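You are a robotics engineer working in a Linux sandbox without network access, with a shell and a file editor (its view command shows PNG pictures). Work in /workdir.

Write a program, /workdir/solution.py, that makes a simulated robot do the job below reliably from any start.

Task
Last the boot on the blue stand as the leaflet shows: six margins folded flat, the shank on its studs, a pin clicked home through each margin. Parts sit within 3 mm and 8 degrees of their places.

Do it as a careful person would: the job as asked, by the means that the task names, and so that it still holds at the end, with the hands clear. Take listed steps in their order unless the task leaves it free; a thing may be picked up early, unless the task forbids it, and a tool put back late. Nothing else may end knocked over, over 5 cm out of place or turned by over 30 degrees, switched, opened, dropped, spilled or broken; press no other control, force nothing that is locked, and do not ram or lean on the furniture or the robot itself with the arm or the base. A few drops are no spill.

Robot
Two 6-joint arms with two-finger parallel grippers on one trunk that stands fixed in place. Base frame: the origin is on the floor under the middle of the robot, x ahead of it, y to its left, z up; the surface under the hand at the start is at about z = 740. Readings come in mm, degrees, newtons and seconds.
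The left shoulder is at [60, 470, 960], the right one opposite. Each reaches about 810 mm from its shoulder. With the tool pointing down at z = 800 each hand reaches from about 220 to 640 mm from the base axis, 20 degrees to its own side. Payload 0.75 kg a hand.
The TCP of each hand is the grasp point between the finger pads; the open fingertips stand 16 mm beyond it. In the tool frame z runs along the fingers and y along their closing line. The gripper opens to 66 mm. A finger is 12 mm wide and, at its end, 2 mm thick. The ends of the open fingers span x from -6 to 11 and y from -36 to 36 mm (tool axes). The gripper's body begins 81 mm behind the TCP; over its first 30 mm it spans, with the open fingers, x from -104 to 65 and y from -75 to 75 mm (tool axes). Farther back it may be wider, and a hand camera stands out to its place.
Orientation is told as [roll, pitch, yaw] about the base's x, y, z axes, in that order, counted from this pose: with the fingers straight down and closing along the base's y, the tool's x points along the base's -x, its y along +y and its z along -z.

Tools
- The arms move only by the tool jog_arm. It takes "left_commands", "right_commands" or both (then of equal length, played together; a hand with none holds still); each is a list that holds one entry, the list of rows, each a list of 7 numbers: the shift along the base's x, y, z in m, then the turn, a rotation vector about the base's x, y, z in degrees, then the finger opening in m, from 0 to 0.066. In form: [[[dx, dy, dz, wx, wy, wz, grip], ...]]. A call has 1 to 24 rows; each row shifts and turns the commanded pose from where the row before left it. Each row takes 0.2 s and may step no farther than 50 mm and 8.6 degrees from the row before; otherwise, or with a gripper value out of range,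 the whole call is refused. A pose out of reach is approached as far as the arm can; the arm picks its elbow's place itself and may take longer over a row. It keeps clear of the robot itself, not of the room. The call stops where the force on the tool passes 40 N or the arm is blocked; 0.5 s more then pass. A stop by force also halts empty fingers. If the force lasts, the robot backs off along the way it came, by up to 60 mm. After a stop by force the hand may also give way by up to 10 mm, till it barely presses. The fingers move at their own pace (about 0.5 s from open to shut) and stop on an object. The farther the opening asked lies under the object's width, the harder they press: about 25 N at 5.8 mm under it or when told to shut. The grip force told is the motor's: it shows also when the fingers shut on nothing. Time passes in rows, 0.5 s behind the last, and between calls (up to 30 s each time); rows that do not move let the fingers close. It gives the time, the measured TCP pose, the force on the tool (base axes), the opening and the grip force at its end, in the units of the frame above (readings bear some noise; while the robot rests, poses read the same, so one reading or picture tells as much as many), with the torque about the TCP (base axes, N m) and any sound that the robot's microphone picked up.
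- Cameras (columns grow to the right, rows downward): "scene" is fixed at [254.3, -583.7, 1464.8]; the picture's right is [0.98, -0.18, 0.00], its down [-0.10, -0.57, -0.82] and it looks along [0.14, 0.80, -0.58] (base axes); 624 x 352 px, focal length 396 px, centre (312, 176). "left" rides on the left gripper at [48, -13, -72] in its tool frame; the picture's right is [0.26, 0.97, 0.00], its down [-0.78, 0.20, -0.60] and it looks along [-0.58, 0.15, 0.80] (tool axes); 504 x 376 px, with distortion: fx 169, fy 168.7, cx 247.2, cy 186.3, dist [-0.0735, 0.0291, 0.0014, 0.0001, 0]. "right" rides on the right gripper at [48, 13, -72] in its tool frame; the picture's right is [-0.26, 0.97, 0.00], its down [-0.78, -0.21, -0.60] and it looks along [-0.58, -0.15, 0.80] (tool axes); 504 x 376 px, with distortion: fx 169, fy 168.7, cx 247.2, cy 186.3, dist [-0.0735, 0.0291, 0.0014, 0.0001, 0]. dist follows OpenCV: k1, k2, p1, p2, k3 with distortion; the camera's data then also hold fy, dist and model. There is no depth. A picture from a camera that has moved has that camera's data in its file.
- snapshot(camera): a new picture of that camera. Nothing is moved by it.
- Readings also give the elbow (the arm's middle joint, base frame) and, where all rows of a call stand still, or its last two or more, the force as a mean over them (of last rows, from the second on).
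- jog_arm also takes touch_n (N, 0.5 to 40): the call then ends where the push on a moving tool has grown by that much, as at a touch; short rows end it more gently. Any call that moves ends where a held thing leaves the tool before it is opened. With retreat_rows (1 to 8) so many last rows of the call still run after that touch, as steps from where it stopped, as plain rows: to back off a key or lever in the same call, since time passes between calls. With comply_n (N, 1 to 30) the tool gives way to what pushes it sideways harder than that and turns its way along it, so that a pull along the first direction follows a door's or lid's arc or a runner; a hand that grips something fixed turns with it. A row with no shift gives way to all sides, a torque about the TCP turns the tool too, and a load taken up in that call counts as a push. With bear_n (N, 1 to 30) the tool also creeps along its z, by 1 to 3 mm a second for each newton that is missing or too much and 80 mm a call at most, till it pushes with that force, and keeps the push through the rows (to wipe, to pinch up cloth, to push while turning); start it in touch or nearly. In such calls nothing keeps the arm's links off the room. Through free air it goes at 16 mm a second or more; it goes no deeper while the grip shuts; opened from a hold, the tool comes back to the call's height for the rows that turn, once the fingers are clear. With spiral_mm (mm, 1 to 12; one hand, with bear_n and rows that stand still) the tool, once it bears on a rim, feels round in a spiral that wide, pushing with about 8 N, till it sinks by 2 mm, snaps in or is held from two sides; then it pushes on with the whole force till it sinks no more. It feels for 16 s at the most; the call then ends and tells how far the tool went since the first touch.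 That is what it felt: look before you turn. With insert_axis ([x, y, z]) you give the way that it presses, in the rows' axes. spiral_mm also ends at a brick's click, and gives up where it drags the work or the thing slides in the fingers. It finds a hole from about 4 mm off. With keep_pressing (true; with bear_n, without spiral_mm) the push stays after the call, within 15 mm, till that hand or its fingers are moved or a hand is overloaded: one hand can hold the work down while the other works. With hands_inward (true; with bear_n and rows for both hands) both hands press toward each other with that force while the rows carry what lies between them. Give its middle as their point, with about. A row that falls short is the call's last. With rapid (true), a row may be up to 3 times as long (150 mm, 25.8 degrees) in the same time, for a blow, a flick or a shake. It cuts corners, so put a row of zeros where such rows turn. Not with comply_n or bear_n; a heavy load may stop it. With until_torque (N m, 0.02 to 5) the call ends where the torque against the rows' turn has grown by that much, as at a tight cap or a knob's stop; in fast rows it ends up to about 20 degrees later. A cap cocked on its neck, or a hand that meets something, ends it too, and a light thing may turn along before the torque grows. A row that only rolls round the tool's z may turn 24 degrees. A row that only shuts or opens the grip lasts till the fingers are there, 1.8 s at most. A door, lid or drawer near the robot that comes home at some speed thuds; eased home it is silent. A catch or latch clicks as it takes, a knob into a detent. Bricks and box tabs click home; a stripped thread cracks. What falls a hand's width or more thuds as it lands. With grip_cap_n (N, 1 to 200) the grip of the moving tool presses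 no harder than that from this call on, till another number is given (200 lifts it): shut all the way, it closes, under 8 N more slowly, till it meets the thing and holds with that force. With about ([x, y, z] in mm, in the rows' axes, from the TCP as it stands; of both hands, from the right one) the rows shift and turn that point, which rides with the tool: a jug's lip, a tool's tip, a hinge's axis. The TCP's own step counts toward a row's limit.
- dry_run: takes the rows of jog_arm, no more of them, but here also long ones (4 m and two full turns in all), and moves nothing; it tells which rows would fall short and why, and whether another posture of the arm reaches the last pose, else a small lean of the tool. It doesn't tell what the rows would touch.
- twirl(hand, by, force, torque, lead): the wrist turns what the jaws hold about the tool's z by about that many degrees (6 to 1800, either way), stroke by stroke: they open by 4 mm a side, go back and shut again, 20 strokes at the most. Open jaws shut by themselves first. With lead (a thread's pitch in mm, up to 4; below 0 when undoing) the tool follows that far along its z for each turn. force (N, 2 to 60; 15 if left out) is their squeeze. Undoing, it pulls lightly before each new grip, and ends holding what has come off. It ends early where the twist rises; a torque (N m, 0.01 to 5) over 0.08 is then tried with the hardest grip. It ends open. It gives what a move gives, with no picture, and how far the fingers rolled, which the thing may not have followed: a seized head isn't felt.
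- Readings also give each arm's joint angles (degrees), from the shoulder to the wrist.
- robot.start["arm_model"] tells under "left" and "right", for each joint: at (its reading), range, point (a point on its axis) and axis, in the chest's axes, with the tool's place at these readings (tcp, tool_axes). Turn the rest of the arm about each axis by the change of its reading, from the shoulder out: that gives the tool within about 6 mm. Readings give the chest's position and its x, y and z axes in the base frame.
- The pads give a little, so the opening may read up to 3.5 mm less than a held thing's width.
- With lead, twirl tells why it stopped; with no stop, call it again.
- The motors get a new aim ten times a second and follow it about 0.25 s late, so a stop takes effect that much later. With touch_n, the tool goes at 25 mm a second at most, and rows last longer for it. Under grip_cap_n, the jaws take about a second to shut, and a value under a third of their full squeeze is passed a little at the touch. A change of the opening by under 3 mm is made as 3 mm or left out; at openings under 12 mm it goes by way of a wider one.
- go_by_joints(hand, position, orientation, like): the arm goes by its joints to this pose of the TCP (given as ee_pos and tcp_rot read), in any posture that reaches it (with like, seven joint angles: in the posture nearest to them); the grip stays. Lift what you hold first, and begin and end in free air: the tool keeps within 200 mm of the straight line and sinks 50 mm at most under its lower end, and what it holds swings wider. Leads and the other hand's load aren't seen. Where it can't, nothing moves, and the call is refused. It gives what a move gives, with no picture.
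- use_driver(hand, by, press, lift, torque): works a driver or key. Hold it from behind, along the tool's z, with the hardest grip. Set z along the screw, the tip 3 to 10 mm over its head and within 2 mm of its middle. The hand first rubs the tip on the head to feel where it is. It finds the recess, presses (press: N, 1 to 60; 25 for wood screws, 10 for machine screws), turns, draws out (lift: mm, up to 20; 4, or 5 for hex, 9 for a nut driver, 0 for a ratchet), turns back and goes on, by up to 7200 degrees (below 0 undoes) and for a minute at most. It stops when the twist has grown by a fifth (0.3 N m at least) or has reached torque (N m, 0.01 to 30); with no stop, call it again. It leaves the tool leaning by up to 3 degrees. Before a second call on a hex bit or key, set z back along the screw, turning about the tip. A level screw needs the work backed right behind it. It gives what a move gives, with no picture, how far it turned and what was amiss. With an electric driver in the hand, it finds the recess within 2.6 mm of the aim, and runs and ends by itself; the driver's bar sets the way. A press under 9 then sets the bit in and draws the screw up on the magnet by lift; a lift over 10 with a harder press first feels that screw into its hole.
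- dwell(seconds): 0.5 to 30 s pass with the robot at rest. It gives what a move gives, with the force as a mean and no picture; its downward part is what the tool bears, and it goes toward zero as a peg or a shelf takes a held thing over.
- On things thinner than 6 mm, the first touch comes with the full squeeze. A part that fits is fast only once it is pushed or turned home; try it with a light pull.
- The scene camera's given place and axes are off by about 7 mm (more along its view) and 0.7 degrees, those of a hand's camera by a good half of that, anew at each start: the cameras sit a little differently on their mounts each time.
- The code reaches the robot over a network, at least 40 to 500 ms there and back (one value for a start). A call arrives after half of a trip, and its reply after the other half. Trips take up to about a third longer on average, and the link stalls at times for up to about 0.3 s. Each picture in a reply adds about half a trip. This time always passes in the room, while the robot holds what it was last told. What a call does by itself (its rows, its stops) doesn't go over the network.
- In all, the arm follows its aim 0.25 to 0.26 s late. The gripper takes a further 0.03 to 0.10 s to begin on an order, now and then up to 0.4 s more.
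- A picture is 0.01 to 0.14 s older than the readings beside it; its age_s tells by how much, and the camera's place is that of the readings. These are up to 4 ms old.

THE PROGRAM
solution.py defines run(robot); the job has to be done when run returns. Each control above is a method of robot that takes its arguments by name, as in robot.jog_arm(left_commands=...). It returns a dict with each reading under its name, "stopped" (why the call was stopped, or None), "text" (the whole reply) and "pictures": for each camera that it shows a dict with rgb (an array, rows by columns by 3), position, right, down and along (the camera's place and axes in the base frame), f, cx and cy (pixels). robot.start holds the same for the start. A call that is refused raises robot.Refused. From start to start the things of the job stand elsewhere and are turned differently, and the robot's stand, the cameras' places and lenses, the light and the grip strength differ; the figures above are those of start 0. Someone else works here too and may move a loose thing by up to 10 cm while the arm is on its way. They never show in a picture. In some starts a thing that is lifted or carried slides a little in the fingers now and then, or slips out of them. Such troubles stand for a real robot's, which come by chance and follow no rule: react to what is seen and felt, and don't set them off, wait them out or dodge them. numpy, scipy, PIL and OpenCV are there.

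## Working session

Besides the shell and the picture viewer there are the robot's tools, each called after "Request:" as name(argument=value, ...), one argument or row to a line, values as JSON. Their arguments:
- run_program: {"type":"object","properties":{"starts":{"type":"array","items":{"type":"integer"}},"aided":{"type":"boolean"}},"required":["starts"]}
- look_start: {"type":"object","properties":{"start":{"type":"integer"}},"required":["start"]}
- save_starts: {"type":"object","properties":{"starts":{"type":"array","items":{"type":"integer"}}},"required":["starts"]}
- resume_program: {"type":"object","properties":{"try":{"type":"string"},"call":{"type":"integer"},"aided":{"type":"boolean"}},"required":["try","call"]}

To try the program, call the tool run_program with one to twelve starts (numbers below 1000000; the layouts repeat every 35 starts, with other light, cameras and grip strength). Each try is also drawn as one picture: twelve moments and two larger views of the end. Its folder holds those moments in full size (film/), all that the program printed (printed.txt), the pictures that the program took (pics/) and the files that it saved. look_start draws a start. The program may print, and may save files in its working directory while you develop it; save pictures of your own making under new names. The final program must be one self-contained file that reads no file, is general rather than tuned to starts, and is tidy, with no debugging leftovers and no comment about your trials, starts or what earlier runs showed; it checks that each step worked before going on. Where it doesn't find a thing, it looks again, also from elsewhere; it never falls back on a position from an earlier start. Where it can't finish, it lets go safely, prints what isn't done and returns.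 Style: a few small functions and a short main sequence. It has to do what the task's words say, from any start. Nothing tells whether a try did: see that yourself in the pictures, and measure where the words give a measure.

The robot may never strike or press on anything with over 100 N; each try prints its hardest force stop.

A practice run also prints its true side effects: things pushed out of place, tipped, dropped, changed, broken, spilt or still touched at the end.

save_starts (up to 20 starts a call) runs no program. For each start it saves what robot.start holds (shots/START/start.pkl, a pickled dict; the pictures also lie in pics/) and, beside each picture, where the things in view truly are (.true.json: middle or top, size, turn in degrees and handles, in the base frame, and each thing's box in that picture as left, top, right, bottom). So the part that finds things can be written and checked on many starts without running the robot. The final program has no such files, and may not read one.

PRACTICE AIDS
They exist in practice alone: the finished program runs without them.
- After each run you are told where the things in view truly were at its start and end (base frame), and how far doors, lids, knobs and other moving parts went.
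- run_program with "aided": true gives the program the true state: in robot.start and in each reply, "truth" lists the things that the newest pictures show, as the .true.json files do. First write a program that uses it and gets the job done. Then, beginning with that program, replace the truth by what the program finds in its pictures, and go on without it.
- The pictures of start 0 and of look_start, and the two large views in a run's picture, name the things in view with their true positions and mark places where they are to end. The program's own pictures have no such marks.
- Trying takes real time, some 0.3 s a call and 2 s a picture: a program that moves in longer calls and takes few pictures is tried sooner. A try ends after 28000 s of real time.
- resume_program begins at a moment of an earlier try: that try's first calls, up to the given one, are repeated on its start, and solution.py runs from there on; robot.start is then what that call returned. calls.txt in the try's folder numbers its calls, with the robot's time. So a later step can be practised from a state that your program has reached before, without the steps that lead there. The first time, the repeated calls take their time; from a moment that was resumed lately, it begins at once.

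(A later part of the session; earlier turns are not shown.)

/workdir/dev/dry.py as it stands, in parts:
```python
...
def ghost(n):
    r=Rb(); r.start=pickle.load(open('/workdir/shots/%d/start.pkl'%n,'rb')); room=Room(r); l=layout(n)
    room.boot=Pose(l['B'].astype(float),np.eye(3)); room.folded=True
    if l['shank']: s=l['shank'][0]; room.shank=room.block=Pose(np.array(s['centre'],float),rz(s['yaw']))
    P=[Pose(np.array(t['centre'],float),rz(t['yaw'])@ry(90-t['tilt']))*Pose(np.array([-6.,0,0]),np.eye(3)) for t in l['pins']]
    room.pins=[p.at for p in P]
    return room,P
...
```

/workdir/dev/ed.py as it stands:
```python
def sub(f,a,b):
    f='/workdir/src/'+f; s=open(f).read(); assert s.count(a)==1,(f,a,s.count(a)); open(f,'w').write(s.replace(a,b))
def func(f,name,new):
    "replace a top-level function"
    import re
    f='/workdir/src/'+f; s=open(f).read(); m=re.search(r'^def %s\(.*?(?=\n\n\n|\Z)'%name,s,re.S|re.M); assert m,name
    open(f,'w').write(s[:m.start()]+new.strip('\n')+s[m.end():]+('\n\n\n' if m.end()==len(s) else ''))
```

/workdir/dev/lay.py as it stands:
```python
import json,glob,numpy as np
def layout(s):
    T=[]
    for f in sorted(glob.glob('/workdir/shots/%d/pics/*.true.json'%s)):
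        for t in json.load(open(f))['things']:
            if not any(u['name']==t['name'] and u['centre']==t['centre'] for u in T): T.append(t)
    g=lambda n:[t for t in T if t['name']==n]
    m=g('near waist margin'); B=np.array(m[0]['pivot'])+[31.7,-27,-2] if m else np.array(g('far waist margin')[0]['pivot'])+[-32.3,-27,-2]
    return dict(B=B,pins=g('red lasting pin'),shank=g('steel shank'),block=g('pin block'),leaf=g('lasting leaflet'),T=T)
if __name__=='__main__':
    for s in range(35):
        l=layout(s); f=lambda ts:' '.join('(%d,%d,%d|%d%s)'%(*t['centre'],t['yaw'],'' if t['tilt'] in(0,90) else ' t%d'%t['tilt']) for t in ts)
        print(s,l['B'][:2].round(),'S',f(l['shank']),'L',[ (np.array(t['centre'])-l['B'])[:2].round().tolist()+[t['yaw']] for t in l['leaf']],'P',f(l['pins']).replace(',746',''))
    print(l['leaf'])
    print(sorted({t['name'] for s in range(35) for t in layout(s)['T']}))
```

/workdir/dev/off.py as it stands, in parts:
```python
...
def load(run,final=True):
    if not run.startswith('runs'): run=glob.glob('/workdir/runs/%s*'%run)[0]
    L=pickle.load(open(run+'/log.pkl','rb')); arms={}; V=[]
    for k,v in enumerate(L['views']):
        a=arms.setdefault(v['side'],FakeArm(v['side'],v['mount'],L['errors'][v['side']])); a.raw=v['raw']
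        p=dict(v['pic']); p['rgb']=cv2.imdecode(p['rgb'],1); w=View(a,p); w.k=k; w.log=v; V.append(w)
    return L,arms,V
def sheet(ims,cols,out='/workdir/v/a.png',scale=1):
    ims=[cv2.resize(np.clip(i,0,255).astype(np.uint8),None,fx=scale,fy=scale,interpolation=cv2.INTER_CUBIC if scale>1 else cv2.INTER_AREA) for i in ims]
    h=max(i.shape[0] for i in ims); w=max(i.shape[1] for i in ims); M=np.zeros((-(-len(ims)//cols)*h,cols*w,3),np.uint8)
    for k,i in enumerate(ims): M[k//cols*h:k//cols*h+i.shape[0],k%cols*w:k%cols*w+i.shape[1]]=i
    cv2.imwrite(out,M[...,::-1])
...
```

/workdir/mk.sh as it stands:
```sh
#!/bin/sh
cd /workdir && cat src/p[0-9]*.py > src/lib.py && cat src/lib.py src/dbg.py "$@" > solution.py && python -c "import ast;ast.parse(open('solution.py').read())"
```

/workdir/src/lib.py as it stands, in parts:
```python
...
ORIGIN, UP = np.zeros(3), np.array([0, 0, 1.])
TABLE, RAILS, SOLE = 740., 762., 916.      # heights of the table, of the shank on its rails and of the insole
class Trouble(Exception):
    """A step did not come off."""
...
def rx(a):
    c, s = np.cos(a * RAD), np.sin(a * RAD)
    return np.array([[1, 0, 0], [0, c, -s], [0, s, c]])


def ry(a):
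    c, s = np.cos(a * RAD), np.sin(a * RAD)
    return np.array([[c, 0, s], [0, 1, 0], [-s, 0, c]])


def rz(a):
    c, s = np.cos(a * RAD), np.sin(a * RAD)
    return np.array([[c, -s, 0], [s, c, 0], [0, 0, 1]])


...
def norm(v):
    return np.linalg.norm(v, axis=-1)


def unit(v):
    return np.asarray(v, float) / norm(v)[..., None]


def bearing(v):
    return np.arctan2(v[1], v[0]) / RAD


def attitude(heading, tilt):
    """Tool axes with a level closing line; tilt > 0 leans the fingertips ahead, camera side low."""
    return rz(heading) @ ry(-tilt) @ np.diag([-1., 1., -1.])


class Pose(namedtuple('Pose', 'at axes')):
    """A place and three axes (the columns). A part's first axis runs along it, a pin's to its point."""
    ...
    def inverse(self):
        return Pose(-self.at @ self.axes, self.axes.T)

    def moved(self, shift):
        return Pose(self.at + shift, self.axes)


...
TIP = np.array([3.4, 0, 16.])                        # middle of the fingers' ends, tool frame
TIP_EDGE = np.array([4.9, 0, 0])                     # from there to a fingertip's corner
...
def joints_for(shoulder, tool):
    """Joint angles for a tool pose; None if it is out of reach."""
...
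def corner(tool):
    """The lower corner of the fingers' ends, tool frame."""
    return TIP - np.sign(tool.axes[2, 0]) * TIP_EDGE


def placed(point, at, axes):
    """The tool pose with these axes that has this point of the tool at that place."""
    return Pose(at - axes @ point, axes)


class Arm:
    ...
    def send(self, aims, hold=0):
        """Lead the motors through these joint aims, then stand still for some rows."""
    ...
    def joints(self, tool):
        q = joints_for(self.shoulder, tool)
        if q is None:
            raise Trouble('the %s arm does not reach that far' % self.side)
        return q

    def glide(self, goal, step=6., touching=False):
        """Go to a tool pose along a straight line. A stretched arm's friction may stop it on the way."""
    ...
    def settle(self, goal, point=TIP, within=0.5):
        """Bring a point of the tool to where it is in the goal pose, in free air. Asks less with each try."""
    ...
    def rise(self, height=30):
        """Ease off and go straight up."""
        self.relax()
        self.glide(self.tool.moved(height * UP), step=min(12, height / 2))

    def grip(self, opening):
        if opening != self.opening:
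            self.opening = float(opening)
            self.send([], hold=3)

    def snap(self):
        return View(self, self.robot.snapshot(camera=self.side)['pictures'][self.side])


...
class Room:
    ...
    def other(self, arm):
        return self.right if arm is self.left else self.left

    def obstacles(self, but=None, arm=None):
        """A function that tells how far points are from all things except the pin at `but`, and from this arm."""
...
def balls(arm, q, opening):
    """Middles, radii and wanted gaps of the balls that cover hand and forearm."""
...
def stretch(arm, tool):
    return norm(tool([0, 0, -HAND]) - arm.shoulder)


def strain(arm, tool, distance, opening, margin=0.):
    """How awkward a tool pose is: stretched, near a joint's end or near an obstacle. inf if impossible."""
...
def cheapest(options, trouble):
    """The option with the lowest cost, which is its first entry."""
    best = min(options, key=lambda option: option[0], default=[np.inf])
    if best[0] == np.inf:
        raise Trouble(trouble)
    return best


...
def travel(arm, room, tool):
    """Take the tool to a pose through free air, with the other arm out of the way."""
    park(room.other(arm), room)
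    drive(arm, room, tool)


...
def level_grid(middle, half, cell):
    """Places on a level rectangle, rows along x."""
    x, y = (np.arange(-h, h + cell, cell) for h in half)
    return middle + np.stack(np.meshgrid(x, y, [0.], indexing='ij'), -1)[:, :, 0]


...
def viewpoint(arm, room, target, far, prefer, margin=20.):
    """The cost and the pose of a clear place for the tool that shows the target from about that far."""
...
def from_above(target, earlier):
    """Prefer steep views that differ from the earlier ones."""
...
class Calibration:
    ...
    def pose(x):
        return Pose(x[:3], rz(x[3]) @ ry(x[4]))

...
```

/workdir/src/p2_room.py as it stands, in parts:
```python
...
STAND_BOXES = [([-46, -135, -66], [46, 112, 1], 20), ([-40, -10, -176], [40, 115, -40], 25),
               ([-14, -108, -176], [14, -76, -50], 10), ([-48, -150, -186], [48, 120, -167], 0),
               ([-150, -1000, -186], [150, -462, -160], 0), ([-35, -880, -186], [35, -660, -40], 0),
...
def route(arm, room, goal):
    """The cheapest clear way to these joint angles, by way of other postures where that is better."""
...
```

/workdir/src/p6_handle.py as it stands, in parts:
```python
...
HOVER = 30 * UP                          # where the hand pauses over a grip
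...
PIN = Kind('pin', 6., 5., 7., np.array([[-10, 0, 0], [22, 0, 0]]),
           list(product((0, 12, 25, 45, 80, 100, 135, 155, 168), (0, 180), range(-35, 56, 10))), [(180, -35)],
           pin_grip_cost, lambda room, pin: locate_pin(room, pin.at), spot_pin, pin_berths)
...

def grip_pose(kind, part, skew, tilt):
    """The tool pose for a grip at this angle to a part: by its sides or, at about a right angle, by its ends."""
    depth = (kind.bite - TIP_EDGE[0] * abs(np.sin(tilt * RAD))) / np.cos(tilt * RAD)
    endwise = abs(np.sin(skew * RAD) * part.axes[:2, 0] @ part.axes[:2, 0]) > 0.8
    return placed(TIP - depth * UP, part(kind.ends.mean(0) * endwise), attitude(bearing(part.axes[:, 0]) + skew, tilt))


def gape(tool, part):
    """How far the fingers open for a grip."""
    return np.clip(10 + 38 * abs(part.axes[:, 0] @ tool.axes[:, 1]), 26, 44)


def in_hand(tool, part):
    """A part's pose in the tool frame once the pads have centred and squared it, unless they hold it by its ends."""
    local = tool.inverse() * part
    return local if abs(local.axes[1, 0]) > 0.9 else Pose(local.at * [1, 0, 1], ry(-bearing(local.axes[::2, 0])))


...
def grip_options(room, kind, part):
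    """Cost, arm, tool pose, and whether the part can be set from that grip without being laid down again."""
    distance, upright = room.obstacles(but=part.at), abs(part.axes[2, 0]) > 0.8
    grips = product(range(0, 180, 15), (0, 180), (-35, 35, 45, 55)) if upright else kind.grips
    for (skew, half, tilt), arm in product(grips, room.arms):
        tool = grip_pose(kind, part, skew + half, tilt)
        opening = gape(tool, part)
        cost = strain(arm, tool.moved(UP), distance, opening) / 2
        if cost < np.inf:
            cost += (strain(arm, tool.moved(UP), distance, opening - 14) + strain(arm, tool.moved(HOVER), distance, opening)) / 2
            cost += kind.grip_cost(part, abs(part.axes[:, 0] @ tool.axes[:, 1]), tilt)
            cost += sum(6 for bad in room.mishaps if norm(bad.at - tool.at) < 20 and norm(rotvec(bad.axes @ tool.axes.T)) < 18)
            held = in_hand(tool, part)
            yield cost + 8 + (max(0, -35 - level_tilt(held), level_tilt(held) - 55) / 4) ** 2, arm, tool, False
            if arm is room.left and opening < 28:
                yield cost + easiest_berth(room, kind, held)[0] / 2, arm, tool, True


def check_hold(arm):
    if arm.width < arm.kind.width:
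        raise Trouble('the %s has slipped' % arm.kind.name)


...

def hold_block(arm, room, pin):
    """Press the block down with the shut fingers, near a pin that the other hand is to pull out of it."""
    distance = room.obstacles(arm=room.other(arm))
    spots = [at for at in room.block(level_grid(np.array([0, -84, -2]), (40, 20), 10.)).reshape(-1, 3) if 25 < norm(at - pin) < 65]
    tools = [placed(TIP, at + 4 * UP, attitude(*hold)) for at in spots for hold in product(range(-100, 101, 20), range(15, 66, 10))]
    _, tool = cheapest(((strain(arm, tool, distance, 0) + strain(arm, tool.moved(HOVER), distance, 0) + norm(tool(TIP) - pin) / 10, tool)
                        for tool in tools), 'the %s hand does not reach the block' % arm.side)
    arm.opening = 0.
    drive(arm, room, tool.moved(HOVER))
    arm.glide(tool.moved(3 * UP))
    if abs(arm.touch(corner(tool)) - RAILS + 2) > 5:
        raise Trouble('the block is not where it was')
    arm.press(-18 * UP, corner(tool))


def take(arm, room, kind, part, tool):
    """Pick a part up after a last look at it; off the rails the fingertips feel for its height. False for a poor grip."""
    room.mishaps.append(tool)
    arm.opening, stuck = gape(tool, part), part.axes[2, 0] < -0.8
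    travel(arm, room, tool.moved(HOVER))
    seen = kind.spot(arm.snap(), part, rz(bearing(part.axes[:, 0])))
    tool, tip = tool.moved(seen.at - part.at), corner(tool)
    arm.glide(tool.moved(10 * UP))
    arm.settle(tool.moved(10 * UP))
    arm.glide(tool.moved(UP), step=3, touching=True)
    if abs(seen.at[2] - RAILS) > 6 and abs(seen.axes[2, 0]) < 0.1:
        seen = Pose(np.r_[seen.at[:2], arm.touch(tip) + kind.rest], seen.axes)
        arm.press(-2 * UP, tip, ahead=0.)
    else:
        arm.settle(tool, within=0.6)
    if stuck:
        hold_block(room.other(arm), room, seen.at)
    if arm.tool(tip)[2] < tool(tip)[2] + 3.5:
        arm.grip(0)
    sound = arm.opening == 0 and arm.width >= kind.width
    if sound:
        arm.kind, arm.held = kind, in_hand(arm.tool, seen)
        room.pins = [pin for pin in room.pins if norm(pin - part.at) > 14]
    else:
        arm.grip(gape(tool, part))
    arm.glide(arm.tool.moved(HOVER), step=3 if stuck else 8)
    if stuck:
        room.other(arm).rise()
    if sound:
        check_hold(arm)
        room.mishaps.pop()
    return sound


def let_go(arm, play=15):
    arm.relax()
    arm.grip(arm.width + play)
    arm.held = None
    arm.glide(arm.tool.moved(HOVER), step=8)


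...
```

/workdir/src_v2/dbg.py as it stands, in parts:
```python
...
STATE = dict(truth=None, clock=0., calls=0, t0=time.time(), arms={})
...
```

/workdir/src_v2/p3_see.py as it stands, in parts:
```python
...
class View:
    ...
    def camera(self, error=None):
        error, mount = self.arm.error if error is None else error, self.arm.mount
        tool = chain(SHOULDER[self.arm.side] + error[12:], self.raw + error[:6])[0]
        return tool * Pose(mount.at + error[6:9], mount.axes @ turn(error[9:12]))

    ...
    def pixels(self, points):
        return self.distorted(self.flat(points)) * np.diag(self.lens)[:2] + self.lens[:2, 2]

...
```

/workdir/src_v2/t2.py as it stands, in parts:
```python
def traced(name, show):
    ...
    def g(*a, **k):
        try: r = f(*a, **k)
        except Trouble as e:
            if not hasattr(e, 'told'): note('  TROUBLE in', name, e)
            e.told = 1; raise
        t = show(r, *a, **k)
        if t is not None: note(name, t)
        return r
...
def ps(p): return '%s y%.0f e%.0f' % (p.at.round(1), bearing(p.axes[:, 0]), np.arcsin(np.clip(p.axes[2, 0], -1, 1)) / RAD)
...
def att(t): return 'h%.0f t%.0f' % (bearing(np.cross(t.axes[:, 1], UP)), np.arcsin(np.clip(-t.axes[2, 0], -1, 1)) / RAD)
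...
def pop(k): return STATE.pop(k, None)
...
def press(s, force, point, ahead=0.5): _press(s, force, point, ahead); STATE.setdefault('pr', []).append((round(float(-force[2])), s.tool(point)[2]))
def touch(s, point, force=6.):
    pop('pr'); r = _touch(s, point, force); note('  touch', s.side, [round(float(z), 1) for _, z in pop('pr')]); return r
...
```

```bash
cd /workdir/dev && cat > e1.py <<'EOF'
from ed import *
func('p6_handle.py','hold_block','''
def hold_block(arm, room, pin):
    """Press the block down with the shut fingers, near a pin and clear of the other hand."""
    distance, spots = room.obstacles(arm=room.other(arm)), room.block(level_grid(np.array([0, -84, 2]), (40, 20), 10.))
    tools = [placed(TIP, at, attitude(*hold)) for at in spots.reshape(-1, 3) if 25 < norm(at - pin) < 65
             for hold in product(range(-100, 101, 20), range(15, 56, 10))]
    _, tool = cheapest(((strain(arm, tool, distance, 0) + strain(arm, tool.moved(HOVER), distance, 0) + norm(tool(TIP) - pin) / 10, tool)
                        for tool in tools), 'the %s hand does not reach the block' % arm.side)
    arm.opening = 0.
    drive(arm, room, tool.moved(HOVER))
    arm.glide(tool.moved(3 * UP))
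    if abs(arm.touch(corner(tool)) - RAILS) > 6:
        raise Trouble('the block is not where it was')
    arm.press(-24 * UP, corner(tool))


def pull_out(arm, room, pin):
    """Grip a pin that stands in the held-down block and pull steadily; let go if it stays. Gives its new pose."""
    hold_block(room.other(arm), room, pin.at)
    arm.grip(0)
    held = arm.tool.inverse() * pin
    for force in np.linspace(10, 24, 24):
        arm.press(force * UP, held.at)
        arm.send([], hold=20)
        if arm.tool(held.at)[2] > pin.at[2] + 14:
            break
    else:
        let_go(arm)
    room.other(arm).rise(15)
    return arm.tool * held
''')
func('p6_handle.py','take','''
def take(arm, room, kind, part, tool):
    """Pick a part up after a last look at it; off the rails the fingertips feel for its height. False for a poor grip."""
    room.mishaps.append(tool)
    arm.opening = gape(tool, part)
    travel(arm, room, tool.moved(HOVER))
    seen = kind.spot(arm.snap(), part, rz(bearing(part.axes[:, 0])))
    tool, tip = tool.moved(seen.at - part.at), corner(tool)
    arm.glide(tool.moved(10 * UP))
    arm.settle(tool.moved(10 * UP))
    arm.glide(tool.moved(UP), step=3, touching=True)
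    if abs(seen.at[2] - RAILS) > 6 and abs(seen.axes[2, 0]) < 0.1:
        seen = Pose(np.r_[seen.at[:2], arm.touch(tip) + kind.rest], seen.axes)
        arm.press(-2 * UP, tip, ahead=0.)
    else:
        arm.settle(tool, within=0.6)
    if upright(seen) and seen.at[2] > RAILS and seen.axes[2, 0] < 0:
        seen = pull_out(arm, room, seen)
    elif arm.tool(tip)[2] < tool(tip)[2] + 3.5:
        arm.grip(0)
    if arm.opening or arm.width < kind.width:
        arm.grip(gape(tool, part))
        arm.glide(arm.tool.moved(HOVER), step=8)
        return False
    arm.kind, arm.held = kind, in_hand(arm.tool, seen)
    room.pins = [pin for pin in room.pins if norm(pin - part.at) > 14]
    arm.glide(arm.tool.moved(HOVER), step=8)
    check_hold(arm)
    room.mishaps.pop()
    return True
''')
sub('p6_handle.py','''def grip_pose(kind''','''def upright(part):
    return abs(part.axes[2, 0]) > 0.8


def grip_pose(kind''')
sub('p6_handle.py','depth = (kind.bite - TIP_EDGE','depth = (kind.bite + 2 * upright(part) - TIP_EDGE')
sub('p6_handle.py','''    distance, upright = room.obstacles(but=part.at), abs(part.axes[2, 0]) > 0.8
''','''    distance = room.obstacles(but=part.at)
''')
sub('p6_handle.py','if upright else kind.grips','if upright(part) else kind.grips')
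EOF
python e1.py && cd .. && cat >> src/t2.py <<'EOF'
traced('hold_block', lambda r, arm, room, pin: '%s %s at %s F %s' % (arm.side, att(arm.tool), arm.tool(TIP).round(1), STATE['force']))
traced('pull_out', lambda r, arm, room, pin: '%s %s' % (ps(r), ' '.join('%d:%.1f' % (-f, y - pin.at[2]) for f, y in pop('pr') or [])))
EOF
./mk.sh src/t2.py && cd dev && cat > r3.py <<'EOF'
from dry import *
for n in (29,17):
    room,P=ghost(n); p=max(P,key=lambda p:p.at[2])
    p=Pose(p.at*[1,1,0]+[0,0,770.5],ry(90))
    for c,arm,tool,ready in sorted(grip_options(room,PIN,p),key=lambda o:o[0])[:10:2]:
        print(n,arm.side,att(tool),round(c,1),ready,end=' ')
        arm.raw=arm.joints(tool); arm.width=26
        h=room.other(arm); h.raw=h.joints(Pose(h.shoulder+[230,0,90],attitude(0,0)))
        def drive(a,room,t):
            t=t.moved(-HOVER); m,r,_=balls(a,a.joints(t),0); out=[]
            for up in (-30,0,30,60):
                m2,r2,_=balls(arm,arm.joints(tool.moved(up*UP)),11); out.append(round((norm(m[:,None]-m2)-r[:,None]-r2)[8:,8:].min()))
            print('helper',att(t),t(TIP).round(),out); raise Trouble('x')
        lib.drive=drive
        try: lib.hold_block(h,room,p.at)
        except Trouble as e: 
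            if str(e)!='x': print(e)
EOF
timeout 300 python r3.py
```

```text
29 left h0 t35 0.3 True helper h100 t55 [379.  40. 764.] [23, 26, 32, 42]
29 left h30 t35 0.3 True the right hand does not reach the block
29 left h-120 t35 0.3 True the right hand does not reach the block
29 left h-15 t35 0.3 True helper h100 t55 [379.  40. 764.] [24, 27, 33, 43]
29 left h-90 t35 0.5 True helper h100 t55 [379.  40. 764.] [24, 27, 33, 43]
17 left h-15 t45 0.5 True helper h80 t55 [479. -40. 764.] [33, 39, 48, 45]
17 left h0 t55 1.3 True helper h100 t45 [479. -50. 764.] [33, 41, 46, 37]
17 left h0 t45 1.7 True helper h100 t55 [479. -50. 764.] [32, 43, 46, 44]
17 left h-30 t55 5.8 True helper h80 t55 [479. -20. 764.] [27, 26, 39, 53]
17 left h-15 t55 8.9 False helper h80 t55 [479. -30. 764.] [29, 30, 45, 49]
```

```bash
cd /workdir/dev && python - <<'EOF'
from ed import *
sub('p6_handle.py','range(15, 56, 10))]','range(15, 66, 10))]')
EOF
cd .. && ./mk.sh src/t2.py && cd dev && sed -i 's/\[:10:2\]/[:8]/' r3.py && timeout 300 python r3.py
```

```text
29 left h0 t35 0.3 True helper h100 t65 [369.  40. 764.] [32, 30, 43, 51]
29 left h15 t35 0.3 True helper h100 t65 [379.  40. 764.] [27, 37, 46, 50]
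29 left h30 t35 0.3 True the right hand does not reach the block
29 left h-135 t35 0.3 True the right hand does not reach the block
29 left h-120 t35 0.3 True the right hand does not reach the block
29 left h-105 t35 0.3 True helper h100 t65 [379.  40. 764.] [47, 47, 58, 72]
29 left h-15 t35 0.3 True helper h100 t65 [369.  40. 764.] [36, 32, 45, 60]
29 left h-150 t35 0.4 True the right hand does not reach the block
17 left h-15 t45 0.5 True helper h80 t55 [479. -40. 764.] [33, 39, 48, 45]
17 left h-15 t55 0.9 True helper h80 t55 [479. -30. 764.] [29, 30, 45, 49]
17 left h0 t55 1.3 True helper h100 t45 [479. -50. 764.] [33, 41, 46, 37]
17 left h-15 t35 1.5 True helper h80 t55 [479. -40. 764.] [29, 39, 34, 35]
17 left h0 t45 1.7 True helper h100 t55 [479. -50. 764.] [32, 43, 46, 44]
17 left h0 t35 3.6 True helper h100 t55 [479. -50. 764.] [30, 42, 33, 35]
17 left h-30 t55 5.8 True helper h80 t55 [479. -20. 764.] [27, 26, 39, 53]
17 right h15 t55 8.9 False the left hand does not reach the block
```

```bash
cd /workdir/dev && python - <<'EOF'
from ed import *
sub('p6_handle.py','''            held = in_hand(tool, part)
            yield''','''            cost += 2 * upright(part) * (1 - unit(tool.axes[:2, 2]) @ unit((part.at - arm.shoulder)[:2]))
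            held = in_hand(tool, part)
            yield''')
EOF
cd .. && ./mk.sh src/t2.py && cd dev && timeout 300 python r3.py | head -4; ls ../runs/023_start64/film ../runs/027_start64/film; python - <<'EOF'
import cv2,numpy as np,glob
a=cv2.imread(sorted(glob.glob('/workdir/runs/023_start64/film/*'))[11]); b=cv2.imread(sorted(glob.glob('/workdir/runs/023_start64/film/*'))[5]); c=cv2.imread(sorted(glob.glob('/workdir/runs/023_start64/film/*'))[2])
print(a.shape)
f=lambda i:cv2.resize((255*(i/255.)**0.55).astype(np.uint8),None,fx=4,fy=4,interpolation=cv2.INTER_CUBIC)
cv2.imwrite('/workdir/v/a.png',np.hstack([f(a[20:170,50:200]),f(b[20:170,50:200])]))
EOF
```

```text
29 left h-15 t35 0.8 True helper h100 t65 [369.  40. 764.] [36, 32, 45, 60]
29 left h-90 t35 0.8 True helper h100 t65 [369.  40. 764.] [42, 39, 51, 69]
29 left h-105 t35 0.9 True helper h100 t65 [379.  40. 764.] [47, 47, 58, 72]
29 left h-15 t45 1.0 True helper h100 t55 [369.  40. 764.] [39, 32, 43, 53]
../runs/023_start64/film:
00_0s.png
01_19s.png
02_39s.png
03_54s.png
04_67s.png
05_88s.png
06_101s.png
07_131s.png
08_155s.png
09_172s.png
10_209s.png
11_226s.png

../runs/027_start64/film:
00_0s.png
01_19s.png
02_39s.png
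03_54s.png
04_74s.png
05_89s.png
06_109s.png
07_131s.png
08_161s.png
09_180s.png
10_218s.png
11_239s.png
(400, 640, 3)
```

View /workdir/v/a.png

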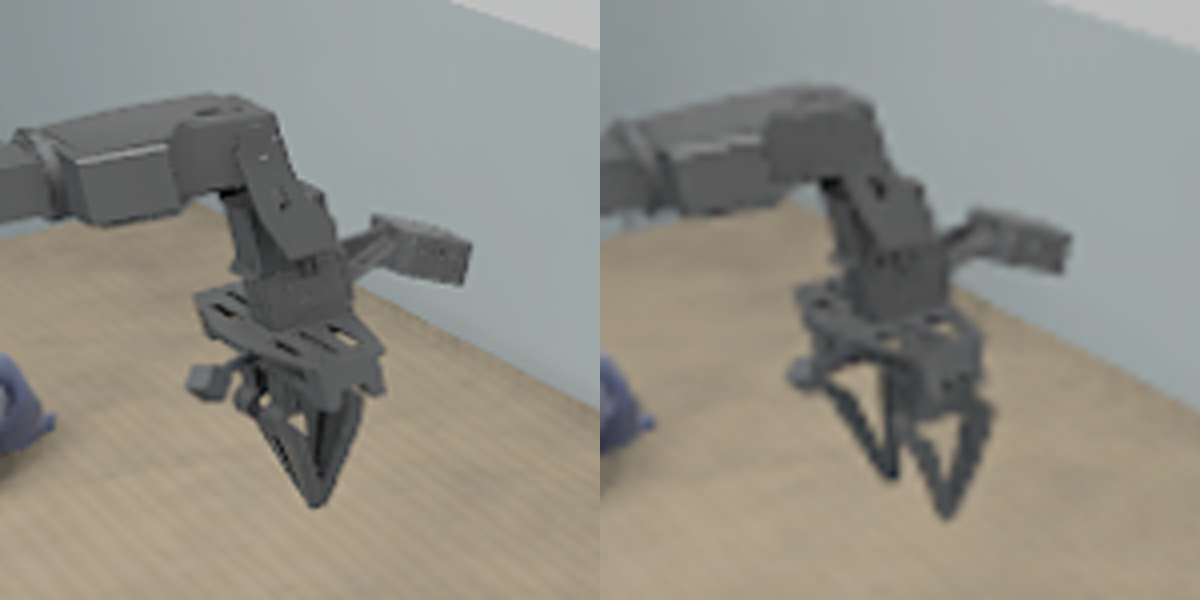

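```bash
cd /workdir/dev && cat > r5.py <<'EOF'
from dry import *
for n,k in ((17,1),(19,2)):
    room,P=ghost(n); p=P[k]; d=room.obstacles(but=p.at); print(n,p.at,bearing(p.axes[:,0])); out=[]
    for arm in room.arms:
        for h,t,r in product(range(-180,180,4),range(-45,70,5),range(-24,25,6)):
            ax=rz(h)@rx(r)@attitude(0,t); tool=placed(TIP,p.at-2.5*UP,ax)
            q=joints_for(arm.shoulder,tool)
            if q is None: continue
            m,rad,w=balls(arm,q,20); g=(d(m)-rad); 
            out.append((g[12:].min(),g[:12].min(),arm.side,h,t,r,q[1],stretch(arm,tool),12+g[12:].argmin()))
    out.sort(reverse=True)
    for o in out[:14]: print('  body %.1f fingers %.1f %s h%d t%d r%d q1 %.0f stretch %.0f ball %d'%o)
    for o in [o for o in out if o[5]==0][:5]: print('  0 body %.1f fingers %.1f %s h%d t%d r%d q1 %.0f stretch %.0f ball %d'%o)
EOF
timeout 500 python r5.py
```

```text
17 [588.97  60.63 746.  ] -174.0
  body 0.2 fingers -1.2 left h-148 t-35 r18 q1 69 stretch 585 ball 18
  body -0.9 fingers -2.3 left h-140 t-35 r24 q1 69 stretch 585 ball 18
  body -1.6 fingers -1.2 left h-152 t-35 r18 q1 66 stretch 577 ball 18
  body -1.8 fingers -0.4 left h-156 t-40 r12 q1 69 stretch 585 ball 12
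  body -2.0 fingers -0.9 left h-148 t-30 r18 q1 67 stretch 584 ball 16
  body -2.6 fingers -1.4 left h0 t55 r12 q1 68 stretch 569 ball 15
  body -2.6 fingers -0.6 left h4 t60 r6 q1 68 stretch 564 ball 16
  body -2.7 fingers -0.3 left h4 t55 r6 q1 68 stretch 569 ball 15
  body -2.9 fingers -1.0 left h0 t50 r12 q1 69 stretch 577 ball 15
  body -3.0 fingers -0.0 left h-156 t-35 r12 q1 69 stretch 586 ball 16
  body -3.0 fingers -1.5 left h-156 t-40 r18 q1 65 stretch 570 ball 12
  body -3.0 fingers -1.5 left h-152 t-40 r18 q1 68 stretch 578 ball 12
  body -3.2 fingers -2.3 left h-144 t-35 r24 q1 67 stretch 577 ball 18
  body -3.2 fingers -0.6 left h-144 t-25 r18 q1 69 stretch 590 ball 16
  0 body -4.8 fingers 0.3 left h4 t60 r0 q1 66 stretch 555 ball 15
  0 body -5.3 fingers 0.9 left h8 t55 r0 q1 68 stretch 568 ball 18
  0 body -5.4 fingers 1.2 left h8 t50 r0 q1 67 stretch 572 ball 15
  0 body -7.9 fingers 0.0 left h8 t60 r0 q1 69 stretch 566 ball 18
  0 body -8.5 fingers 1.6 left h8 t45 r0 q1 67 stretch 577 ball 15
19 [645.04  67.09 746.  ] 100.0
  body -11.4 fingers 0.5 left h-4 t60 r0 q1 69 stretch 569 ball 18
  body -11.5 fingers -0.6 left h-8 t60 r6 q1 69 stretch 568 ball 18
  body -11.7 fingers -1.7 left h-12 t60 r12 q1 69 stretch 566 ball 18
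  body -12.1 fingers -2.8 left h-16 t60 r18 q1 69 stretch 564 ball 18
  body -12.7 fingers -3.9 left h-20 t60 r24 q1 69 stretch 562 ball 18
  body -13.0 fingers -3.5 left h-20 t55 r24 q1 69 stretch 571 ball 20
  body -13.6 fingers -3.9 left h-24 t60 r24 q1 67 stretch 554 ball 20
  body -15.1 fingers -2.5 left h-16 t55 r18 q1 70 stretch 573 ball 20
  body -16.2 fingers -0.6 left h0 t60 r-6 q1 70 stretch 569 ball 13
  body -16.7 fingers -1.4 left h-12 t55 r12 q1 69 stretch 574 ball 20
  body -16.8 fingers -2.8 left h-20 t60 r18 q1 67 stretch 557 ball 20
  body -18.1 fingers -0.3 left h-8 t55 r6 q1 69 stretch 574 ball 20
  body -18.3 fingers -2.2 left h12 t50 r-18 q1 70 stretch 579 ball 20
  body -18.7 fingers -1.7 left h-16 t60 r12 q1 67 stretch 559 ball 20
  0 body -11.4 fingers 0.5 left h-4 t60 r0 q1 69 stretch 569 ball 18
  0 body -19.2 fingers 0.9 left h-4 t55 r0 q1 69 stretch 574 ball 20
  0 body -19.3 fingers 0.5 left h-8 t60 r0 q1 68 stretch 561 ball 20
  0 body -21.2 fingers 0.2 left h-8 t65 r0 q1 68 stretch 557 ball 18
  0 body -22.2 fingers 1.2 left h-4 t50 r0 q1 70 stretch 581 ball 20
```

```bash
cd /workdir/dev && sed -n 1,60p ../src/p3_see.py; cat > r4.py <<'EOF'
from off import *
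ims=[]
L,arms,V=load('022_start64'); B=Pose(*L['boot'])
for v in V[:60]:
    c=v.camera(); 
    if c.at[2]>960: continue
    loc=c.inverse()(B([0,-92,-120]))
    if loc[2]>0 and norm(loc[:2])/loc[2]<1.1:
        im=cv2.resize(v.rgb.astype(np.uint8),None,fx=3,fy=3,interpolation=cv2.INTER_CUBIC)
        for z in (-160,-130,-100,-70):
            P=B(np.array([[9*np.cos(a),-92+9*np.sin(a),z] for a in np.linspace(0,6.28,20)]))
            px=v.pixels(P)*3+1
            cv2.polylines(im,[px.astype(np.int32)],True,(0,255,0),1)
        x,y=(v.pixels(B(np.array([[0,-92,-120.]])))[0]*3).astype(int); im=np.pad(im,((200,200),(200,200),(0,0)))[y:y+400,x:x+400].copy(); cv2.putText(im,str(v.k),(4,22),0,.7,(255,255,0),2); ims.append(im)
sheet(ims[:8],4)
EOF
python r4.py
```

```text
# ---------------------------------------------------------------- seeing

SIGHT = np.array([-0.26, 0, 0.966])      # the middle of the camera's free view past the fingers, tool frame
# The insole's holes (near toe to heel, far toe to heel), the tack in its toe and its studs, told like the boot's boxes.
DOTS = np.array([[-29.1, -52.8, 0], [-23.8, 0.2, 0], [-19.7, 52.7, 0], [27.4, -52.9, 0], [24.1, 0.1, 0],
                 [20.5, 52.6, 0], [0.6, -91.4, -1], [0.23, -14.4, 3], [0.45, 52.6, 3]])


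class View:
    """A hand camera's picture. Its place follows the arm's calibration."""

    def __init__(self, arm, picture):
        self.arm, self.raw = arm, arm.raw.copy()
        self.rgb = np.asarray(picture['rgb'], np.float32)
        self.lens = np.array([[picture['f'], 0, picture['cx'] - 0.5],
                              [0, picture.get('fy', picture['f']), picture['cy'] - 0.5], [0, 0, 1]])
        self.dist = np.array(picture.get('dist', np.zeros(5)), float)

    def camera(self, error=None):
        error, mount = self.arm.error if error is None else error, self.arm.mount
        tool = chain(SHOULDER[self.arm.side] + error[12:], self.raw + error[:6])[0]
        return tool * Pose(mount.at + error[6:9], mount.axes @ turn(error[9:12]))

    def rays(self, pixels):
        """Directions in the camera's frame, scaled to a depth of 1."""
        seen = (np.reshape(pixels, (-1, 2)) - self.lens[:2, 2]) / np.diag(self.lens)[:2]
        flat = seen
        for _ in range(12):
            flat = flat + seen - self.distorted(flat)
        return np.c_[flat, np.ones(len(flat))]

    def distorted(self, flat):
        k1, k2, p1, p2, k3 = self.dist
        x, y = flat[..., 0], flat[..., 1]
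        r = np.minimum(x * x + y * y, 4.5)
        gain = 1 + r * (k1 + r * (k2 + r * k3))
        return np.stack([x * gain + 2 * p1 * x * y + p2 * (r + 2 * x * x), y * gain + p1 * (r + 2 * y * y) + 2 * p2 * x * y], -1)

    def flat(self, points):
        local = self.camera().inverse()(points)
        return local[..., :2] / np.maximum(local[..., 2:], 1e-3)

    def pixels(self, points):
        return self.distorted(self.flat(points)) * np.diag(self.lens)[:2] + self.lens[:2, 2]

    def colours(self, points):
        """The picture's colours at these places (rows by columns by 3); black outside it."""
        pixels = self.pixels(points).clip(-9, 9999).astype(np.float32)
        return cv2.remap(self.rgb, pixels[..., 0], pixels[..., 1], cv2.INTER_LINEAR)

    def on_level(self, rays, height):
        camera = self.camera()
        rays = rays @ camera.axes.T
        return camera.at + rays * ((height - camera.at[2]) / np.minimum(rays[:, 2:], -1e-3))


def level_grid(middle, half, cell):
    """Places on a level rectangle, rows along x."""
    x, y = (np.arange(-h, h + cell, cell) for h in half)
    return middle + np.stack(np.meshgrid(x, y, [0.], indexing='ij'), -1)[:, :, 0]
```

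View /workdir/v/a.png

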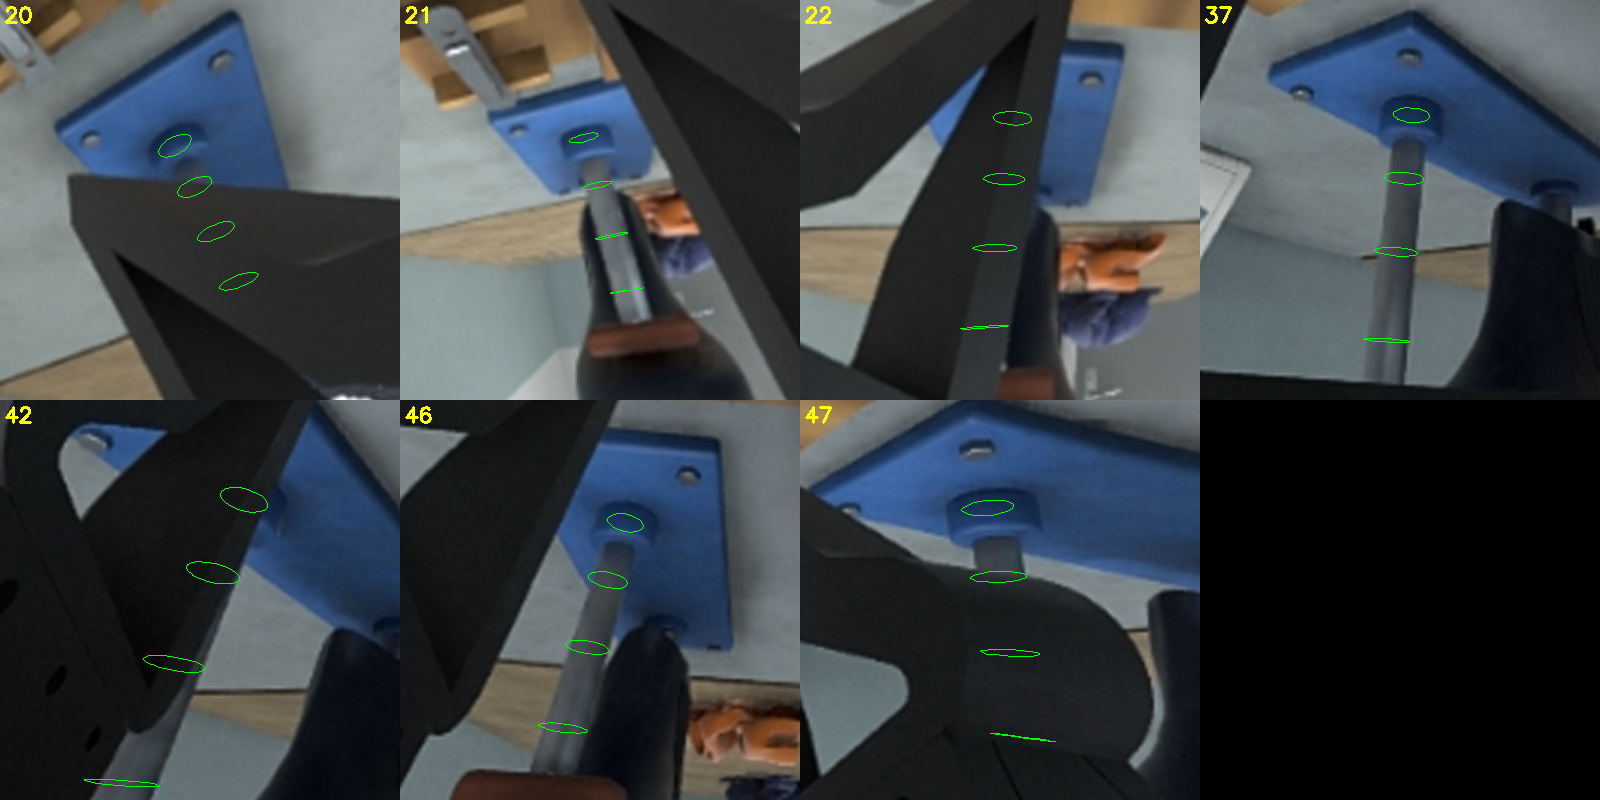

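```bash
cd /workdir/dev && python - <<'EOF'
from ed import *
sub('p2_room.py','([-14, -108, -176], [14, -76, -50], 10)','([-9, -101, -176], [9, -83, -50], 9)')
EOF
cd .. && ./mk.sh src/t2.py && cd dev && sed -i 's/((17,1),(19,2))/((17,1),)/' r5.py && timeout 500 python r5.py && cat > r6.py <<'EOF'
from dry import *
room,P=ghost(17); p=P[1]
for a in room.arms: a.raw=a.joints(Pose(a.shoulder+[230,0,90],attitude(0,0)))
for dx,dy,dyaw in ((0,0,0),(4,0,0),(-4,0,0),(0,4,0),(0,-4,0),(0,0,4),(0,0,-4)):
    q=Pose(p.at+[dx,dy,0],rz(dyaw)@p.axes)
    O=sorted(grip_options(room,PIN,q),key=lambda o:o[0]); s=[]
    for c,arm,tool,ready in O[:3]:
        arm.opening=arm.width=26
        try: n=len(route(arm,room,arm.joints(tool.moved(HOVER))))
        except Trouble as e: n=e
        s.append((arm.side,att(tool),round(c),n))
    print(dx,dy,dyaw,s)
for arm in room.arms:
    c,t=viewpoint(arm,room,p.at,115,from_above(p.at,[]),15); print(arm.side,c,att(t),norm(t(arm.mount.at)-p.at))
EOF
timeout 500 python r6.py
```

```text
17 [588.97  60.63 746.  ] -174.0
  body 2.0 fingers -0.0 left h-156 t-35 r12 q1 69 stretch 586 ball 16
  body 1.4 fingers 1.2 left h8 t50 r0 q1 67 stretch 572 ball 18
  body 0.3 fingers 0.1 left h4 t50 r6 q1 68 stretch 575 ball 15
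  body 0.2 fingers -1.2 left h-148 t-35 r18 q1 69 stretch 585 ball 18
  body -0.5 fingers -1.4 left h0 t55 r12 q1 68 stretch 569 ball 16
  body -0.6 fingers 0.9 left h4 t55 r0 q1 65 stretch 558 ball 15
  body -0.9 fingers -2.3 left h-140 t-35 r24 q1 69 stretch 585 ball 18
  body -0.9 fingers -0.3 left h4 t55 r6 q1 68 stretch 569 ball 18
  body -1.0 fingers 0.8 left h-164 t-40 r6 q1 69 stretch 583 ball 12
  body -1.1 fingers -0.6 left h-144 t-25 r18 q1 69 stretch 590 ball 18
  body -1.6 fingers -1.2 left h-152 t-35 r18 q1 66 stretch 577 ball 18
  body -1.6 fingers -0.3 left h0 t55 r6 q1 66 stretch 559 ball 15
  body -1.7 fingers -0.0 left h-160 t-35 r12 q1 66 stretch 579 ball 16
  body -1.8 fingers -0.4 left h-156 t-40 r12 q1 69 stretch 585 ball 12
  0 body 1.4 fingers 1.2 left h8 t50 r0 q1 67 stretch 572 ball 18
  0 body -0.6 fingers 0.9 left h4 t55 r0 q1 65 stretch 558 ball 15
  0 body -2.4 fingers 0.3 left h4 t60 r0 q1 66 stretch 555 ball 18
  0 body -2.8 fingers 1.6 left h8 t45 r0 q1 67 stretch 577 ball 15
  0 body -4.2 fingers 1.2 left h4 t50 r0 q1 65 stretch 563 ball 15Traceback (most recent call last):
  File "/workdir/dev/r6.py", line 11, in <module>
    s.append((arm.side,att(tool),round(c),n))
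                                 ~~~~~^^^
OverflowError: cannot convert float infinity to integer
```

```bash
cd /workdir/dev && sed -i 's/round(c),n/"%.0f"%c,n/; s/O=sorted(grip_options(room,PIN,q),key/O=sorted([o for o in grip_options(room,PIN,q) if o[0]<np.inf],key/' r6.py && cat >> r6.py <<'EOF'
d=room.obstacles(but=p.at); arm=room.left
for h,t in ((6,45),(6,50),(6,55),(9,50),(3,50)):
    tool=grip_pose(PIN,p,h-6+180,t)
    for up in (1,10,20,30):
        q=joints_for(arm.shoulder,tool.moved(up*UP))
        if q is None: print(h,t,up,'none'); continue
        m,r,w=balls(arm,q,26); g=d(m)-r; print(h,t,up,g[12:].round(),g[:12].min().round(1))
EOF
timeout 500 python r6.py
```

```text
0 0 0 []
4 0 0 []
-4 0 0 []
0 4 0 []
0 -4 0 []
0 0 4 []
0 0 -4 []
left 16.905999259807448 h0 t60 230.08692357454822
right 12.656244054896407 h40 t40 161.0608465021838
6 45 1 [  5.   8.   7.  -5.  31.  13.  13.   6.  26.  32.  62.  99. 135. 161. 166.] 3.5
6 45 10 [  5.  12.   7. -14.  39.   8.  19.   6.  26.  35.  66. 103. 139. 166. 171.] 12.5
6 45 20 [  7.  18.   7. -24.  49.   5.  25.   6.  29.  39.  71. 107. 144. 171. 176.] 5.7
6 45 30 [ 11.  24.   8. -33.  59.   2.  33.   6.  32.  44.  76. 112. 148. 177. 182.] -3.1
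6 50 1 [  3.   6.   8.  -2.  22.  17.   6.  11.  35.  41.  69. 104. 140. 157. 165.] 3.5
6 50 10 [  3.  10.   8.  -7.  31.  12.  13.  10.  35.  43.  72. 108. 144. 162. 171.] 12.5
6 50 20 [  5.  15.   8. -17.  41.   8.  19.  10.  35.  45.  76. 112. 148. 168. 177.] 10.3
6 50 30 [  8.  22.   9. -26.  50.   5.  26.  10.  37.  49.  80. 116. 153. 173. 182.] 1.4
6 55 1 [  4.   6.  10.   2.  13.  19.  -1.  19.  44.  50.  75. 108. 143. 151. 162.] 3.4
6 55 10 [  4.   9.   9.   0.  22.  17.   5.  16.  44.  51.  77. 112. 147. 156. 168.] 12.4
6 55 20 [  5.  14.   9.  -9.  32.  12.  13.  14.  44.  52.  80. 115. 151. 162. 174.] 14.0
6 55 30 [  7.  19.   9. -19.  42.   8.  20.  14.  44.  54.  84. 119. 155. 168. 180.] 6.4
9 50 1 [  6.   8.  12.   3.  24.  21.   2.  17.  40.  43.  68. 102. 137. 149. 156.] 3.5
9 50 10 [  6.  12.  12.  -6.  32.  16.   9.  16.  40.  44.  70. 105. 141. 155. 161.] 12.5
9 50 20 [  7.  17.  12. -15.  42.  12.  15.  16.  41.  47.  74. 109. 145. 161. 167.] 11.8
9 50 30 [ 10.  23.  12. -24.  51.   9.  22.  16.  42.  50.  78. 114. 149. 166. 173.] 3.2
3 50 1 [  1.   3.   4.  -7.  21.  14.  10.   6.  29.  39.  70. 106. 142. 163. 173.] 3.5
3 50 10 [  1.   7.   4.  -8.  30.   8.  16.   4.  29.  41.  73. 110. 146. 168. 179.] 11.9
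3 50 20 [  3.  13.   4. -18.  40.   4.  24.   4.  30.  44.  77. 114. 151. 174. 183.] 9.1
3 50 30 [  6.  20.   5. -28.  50.   0.  30.   4.  31.  48.  82. 119. 156. 180. 183.] -0.1
```

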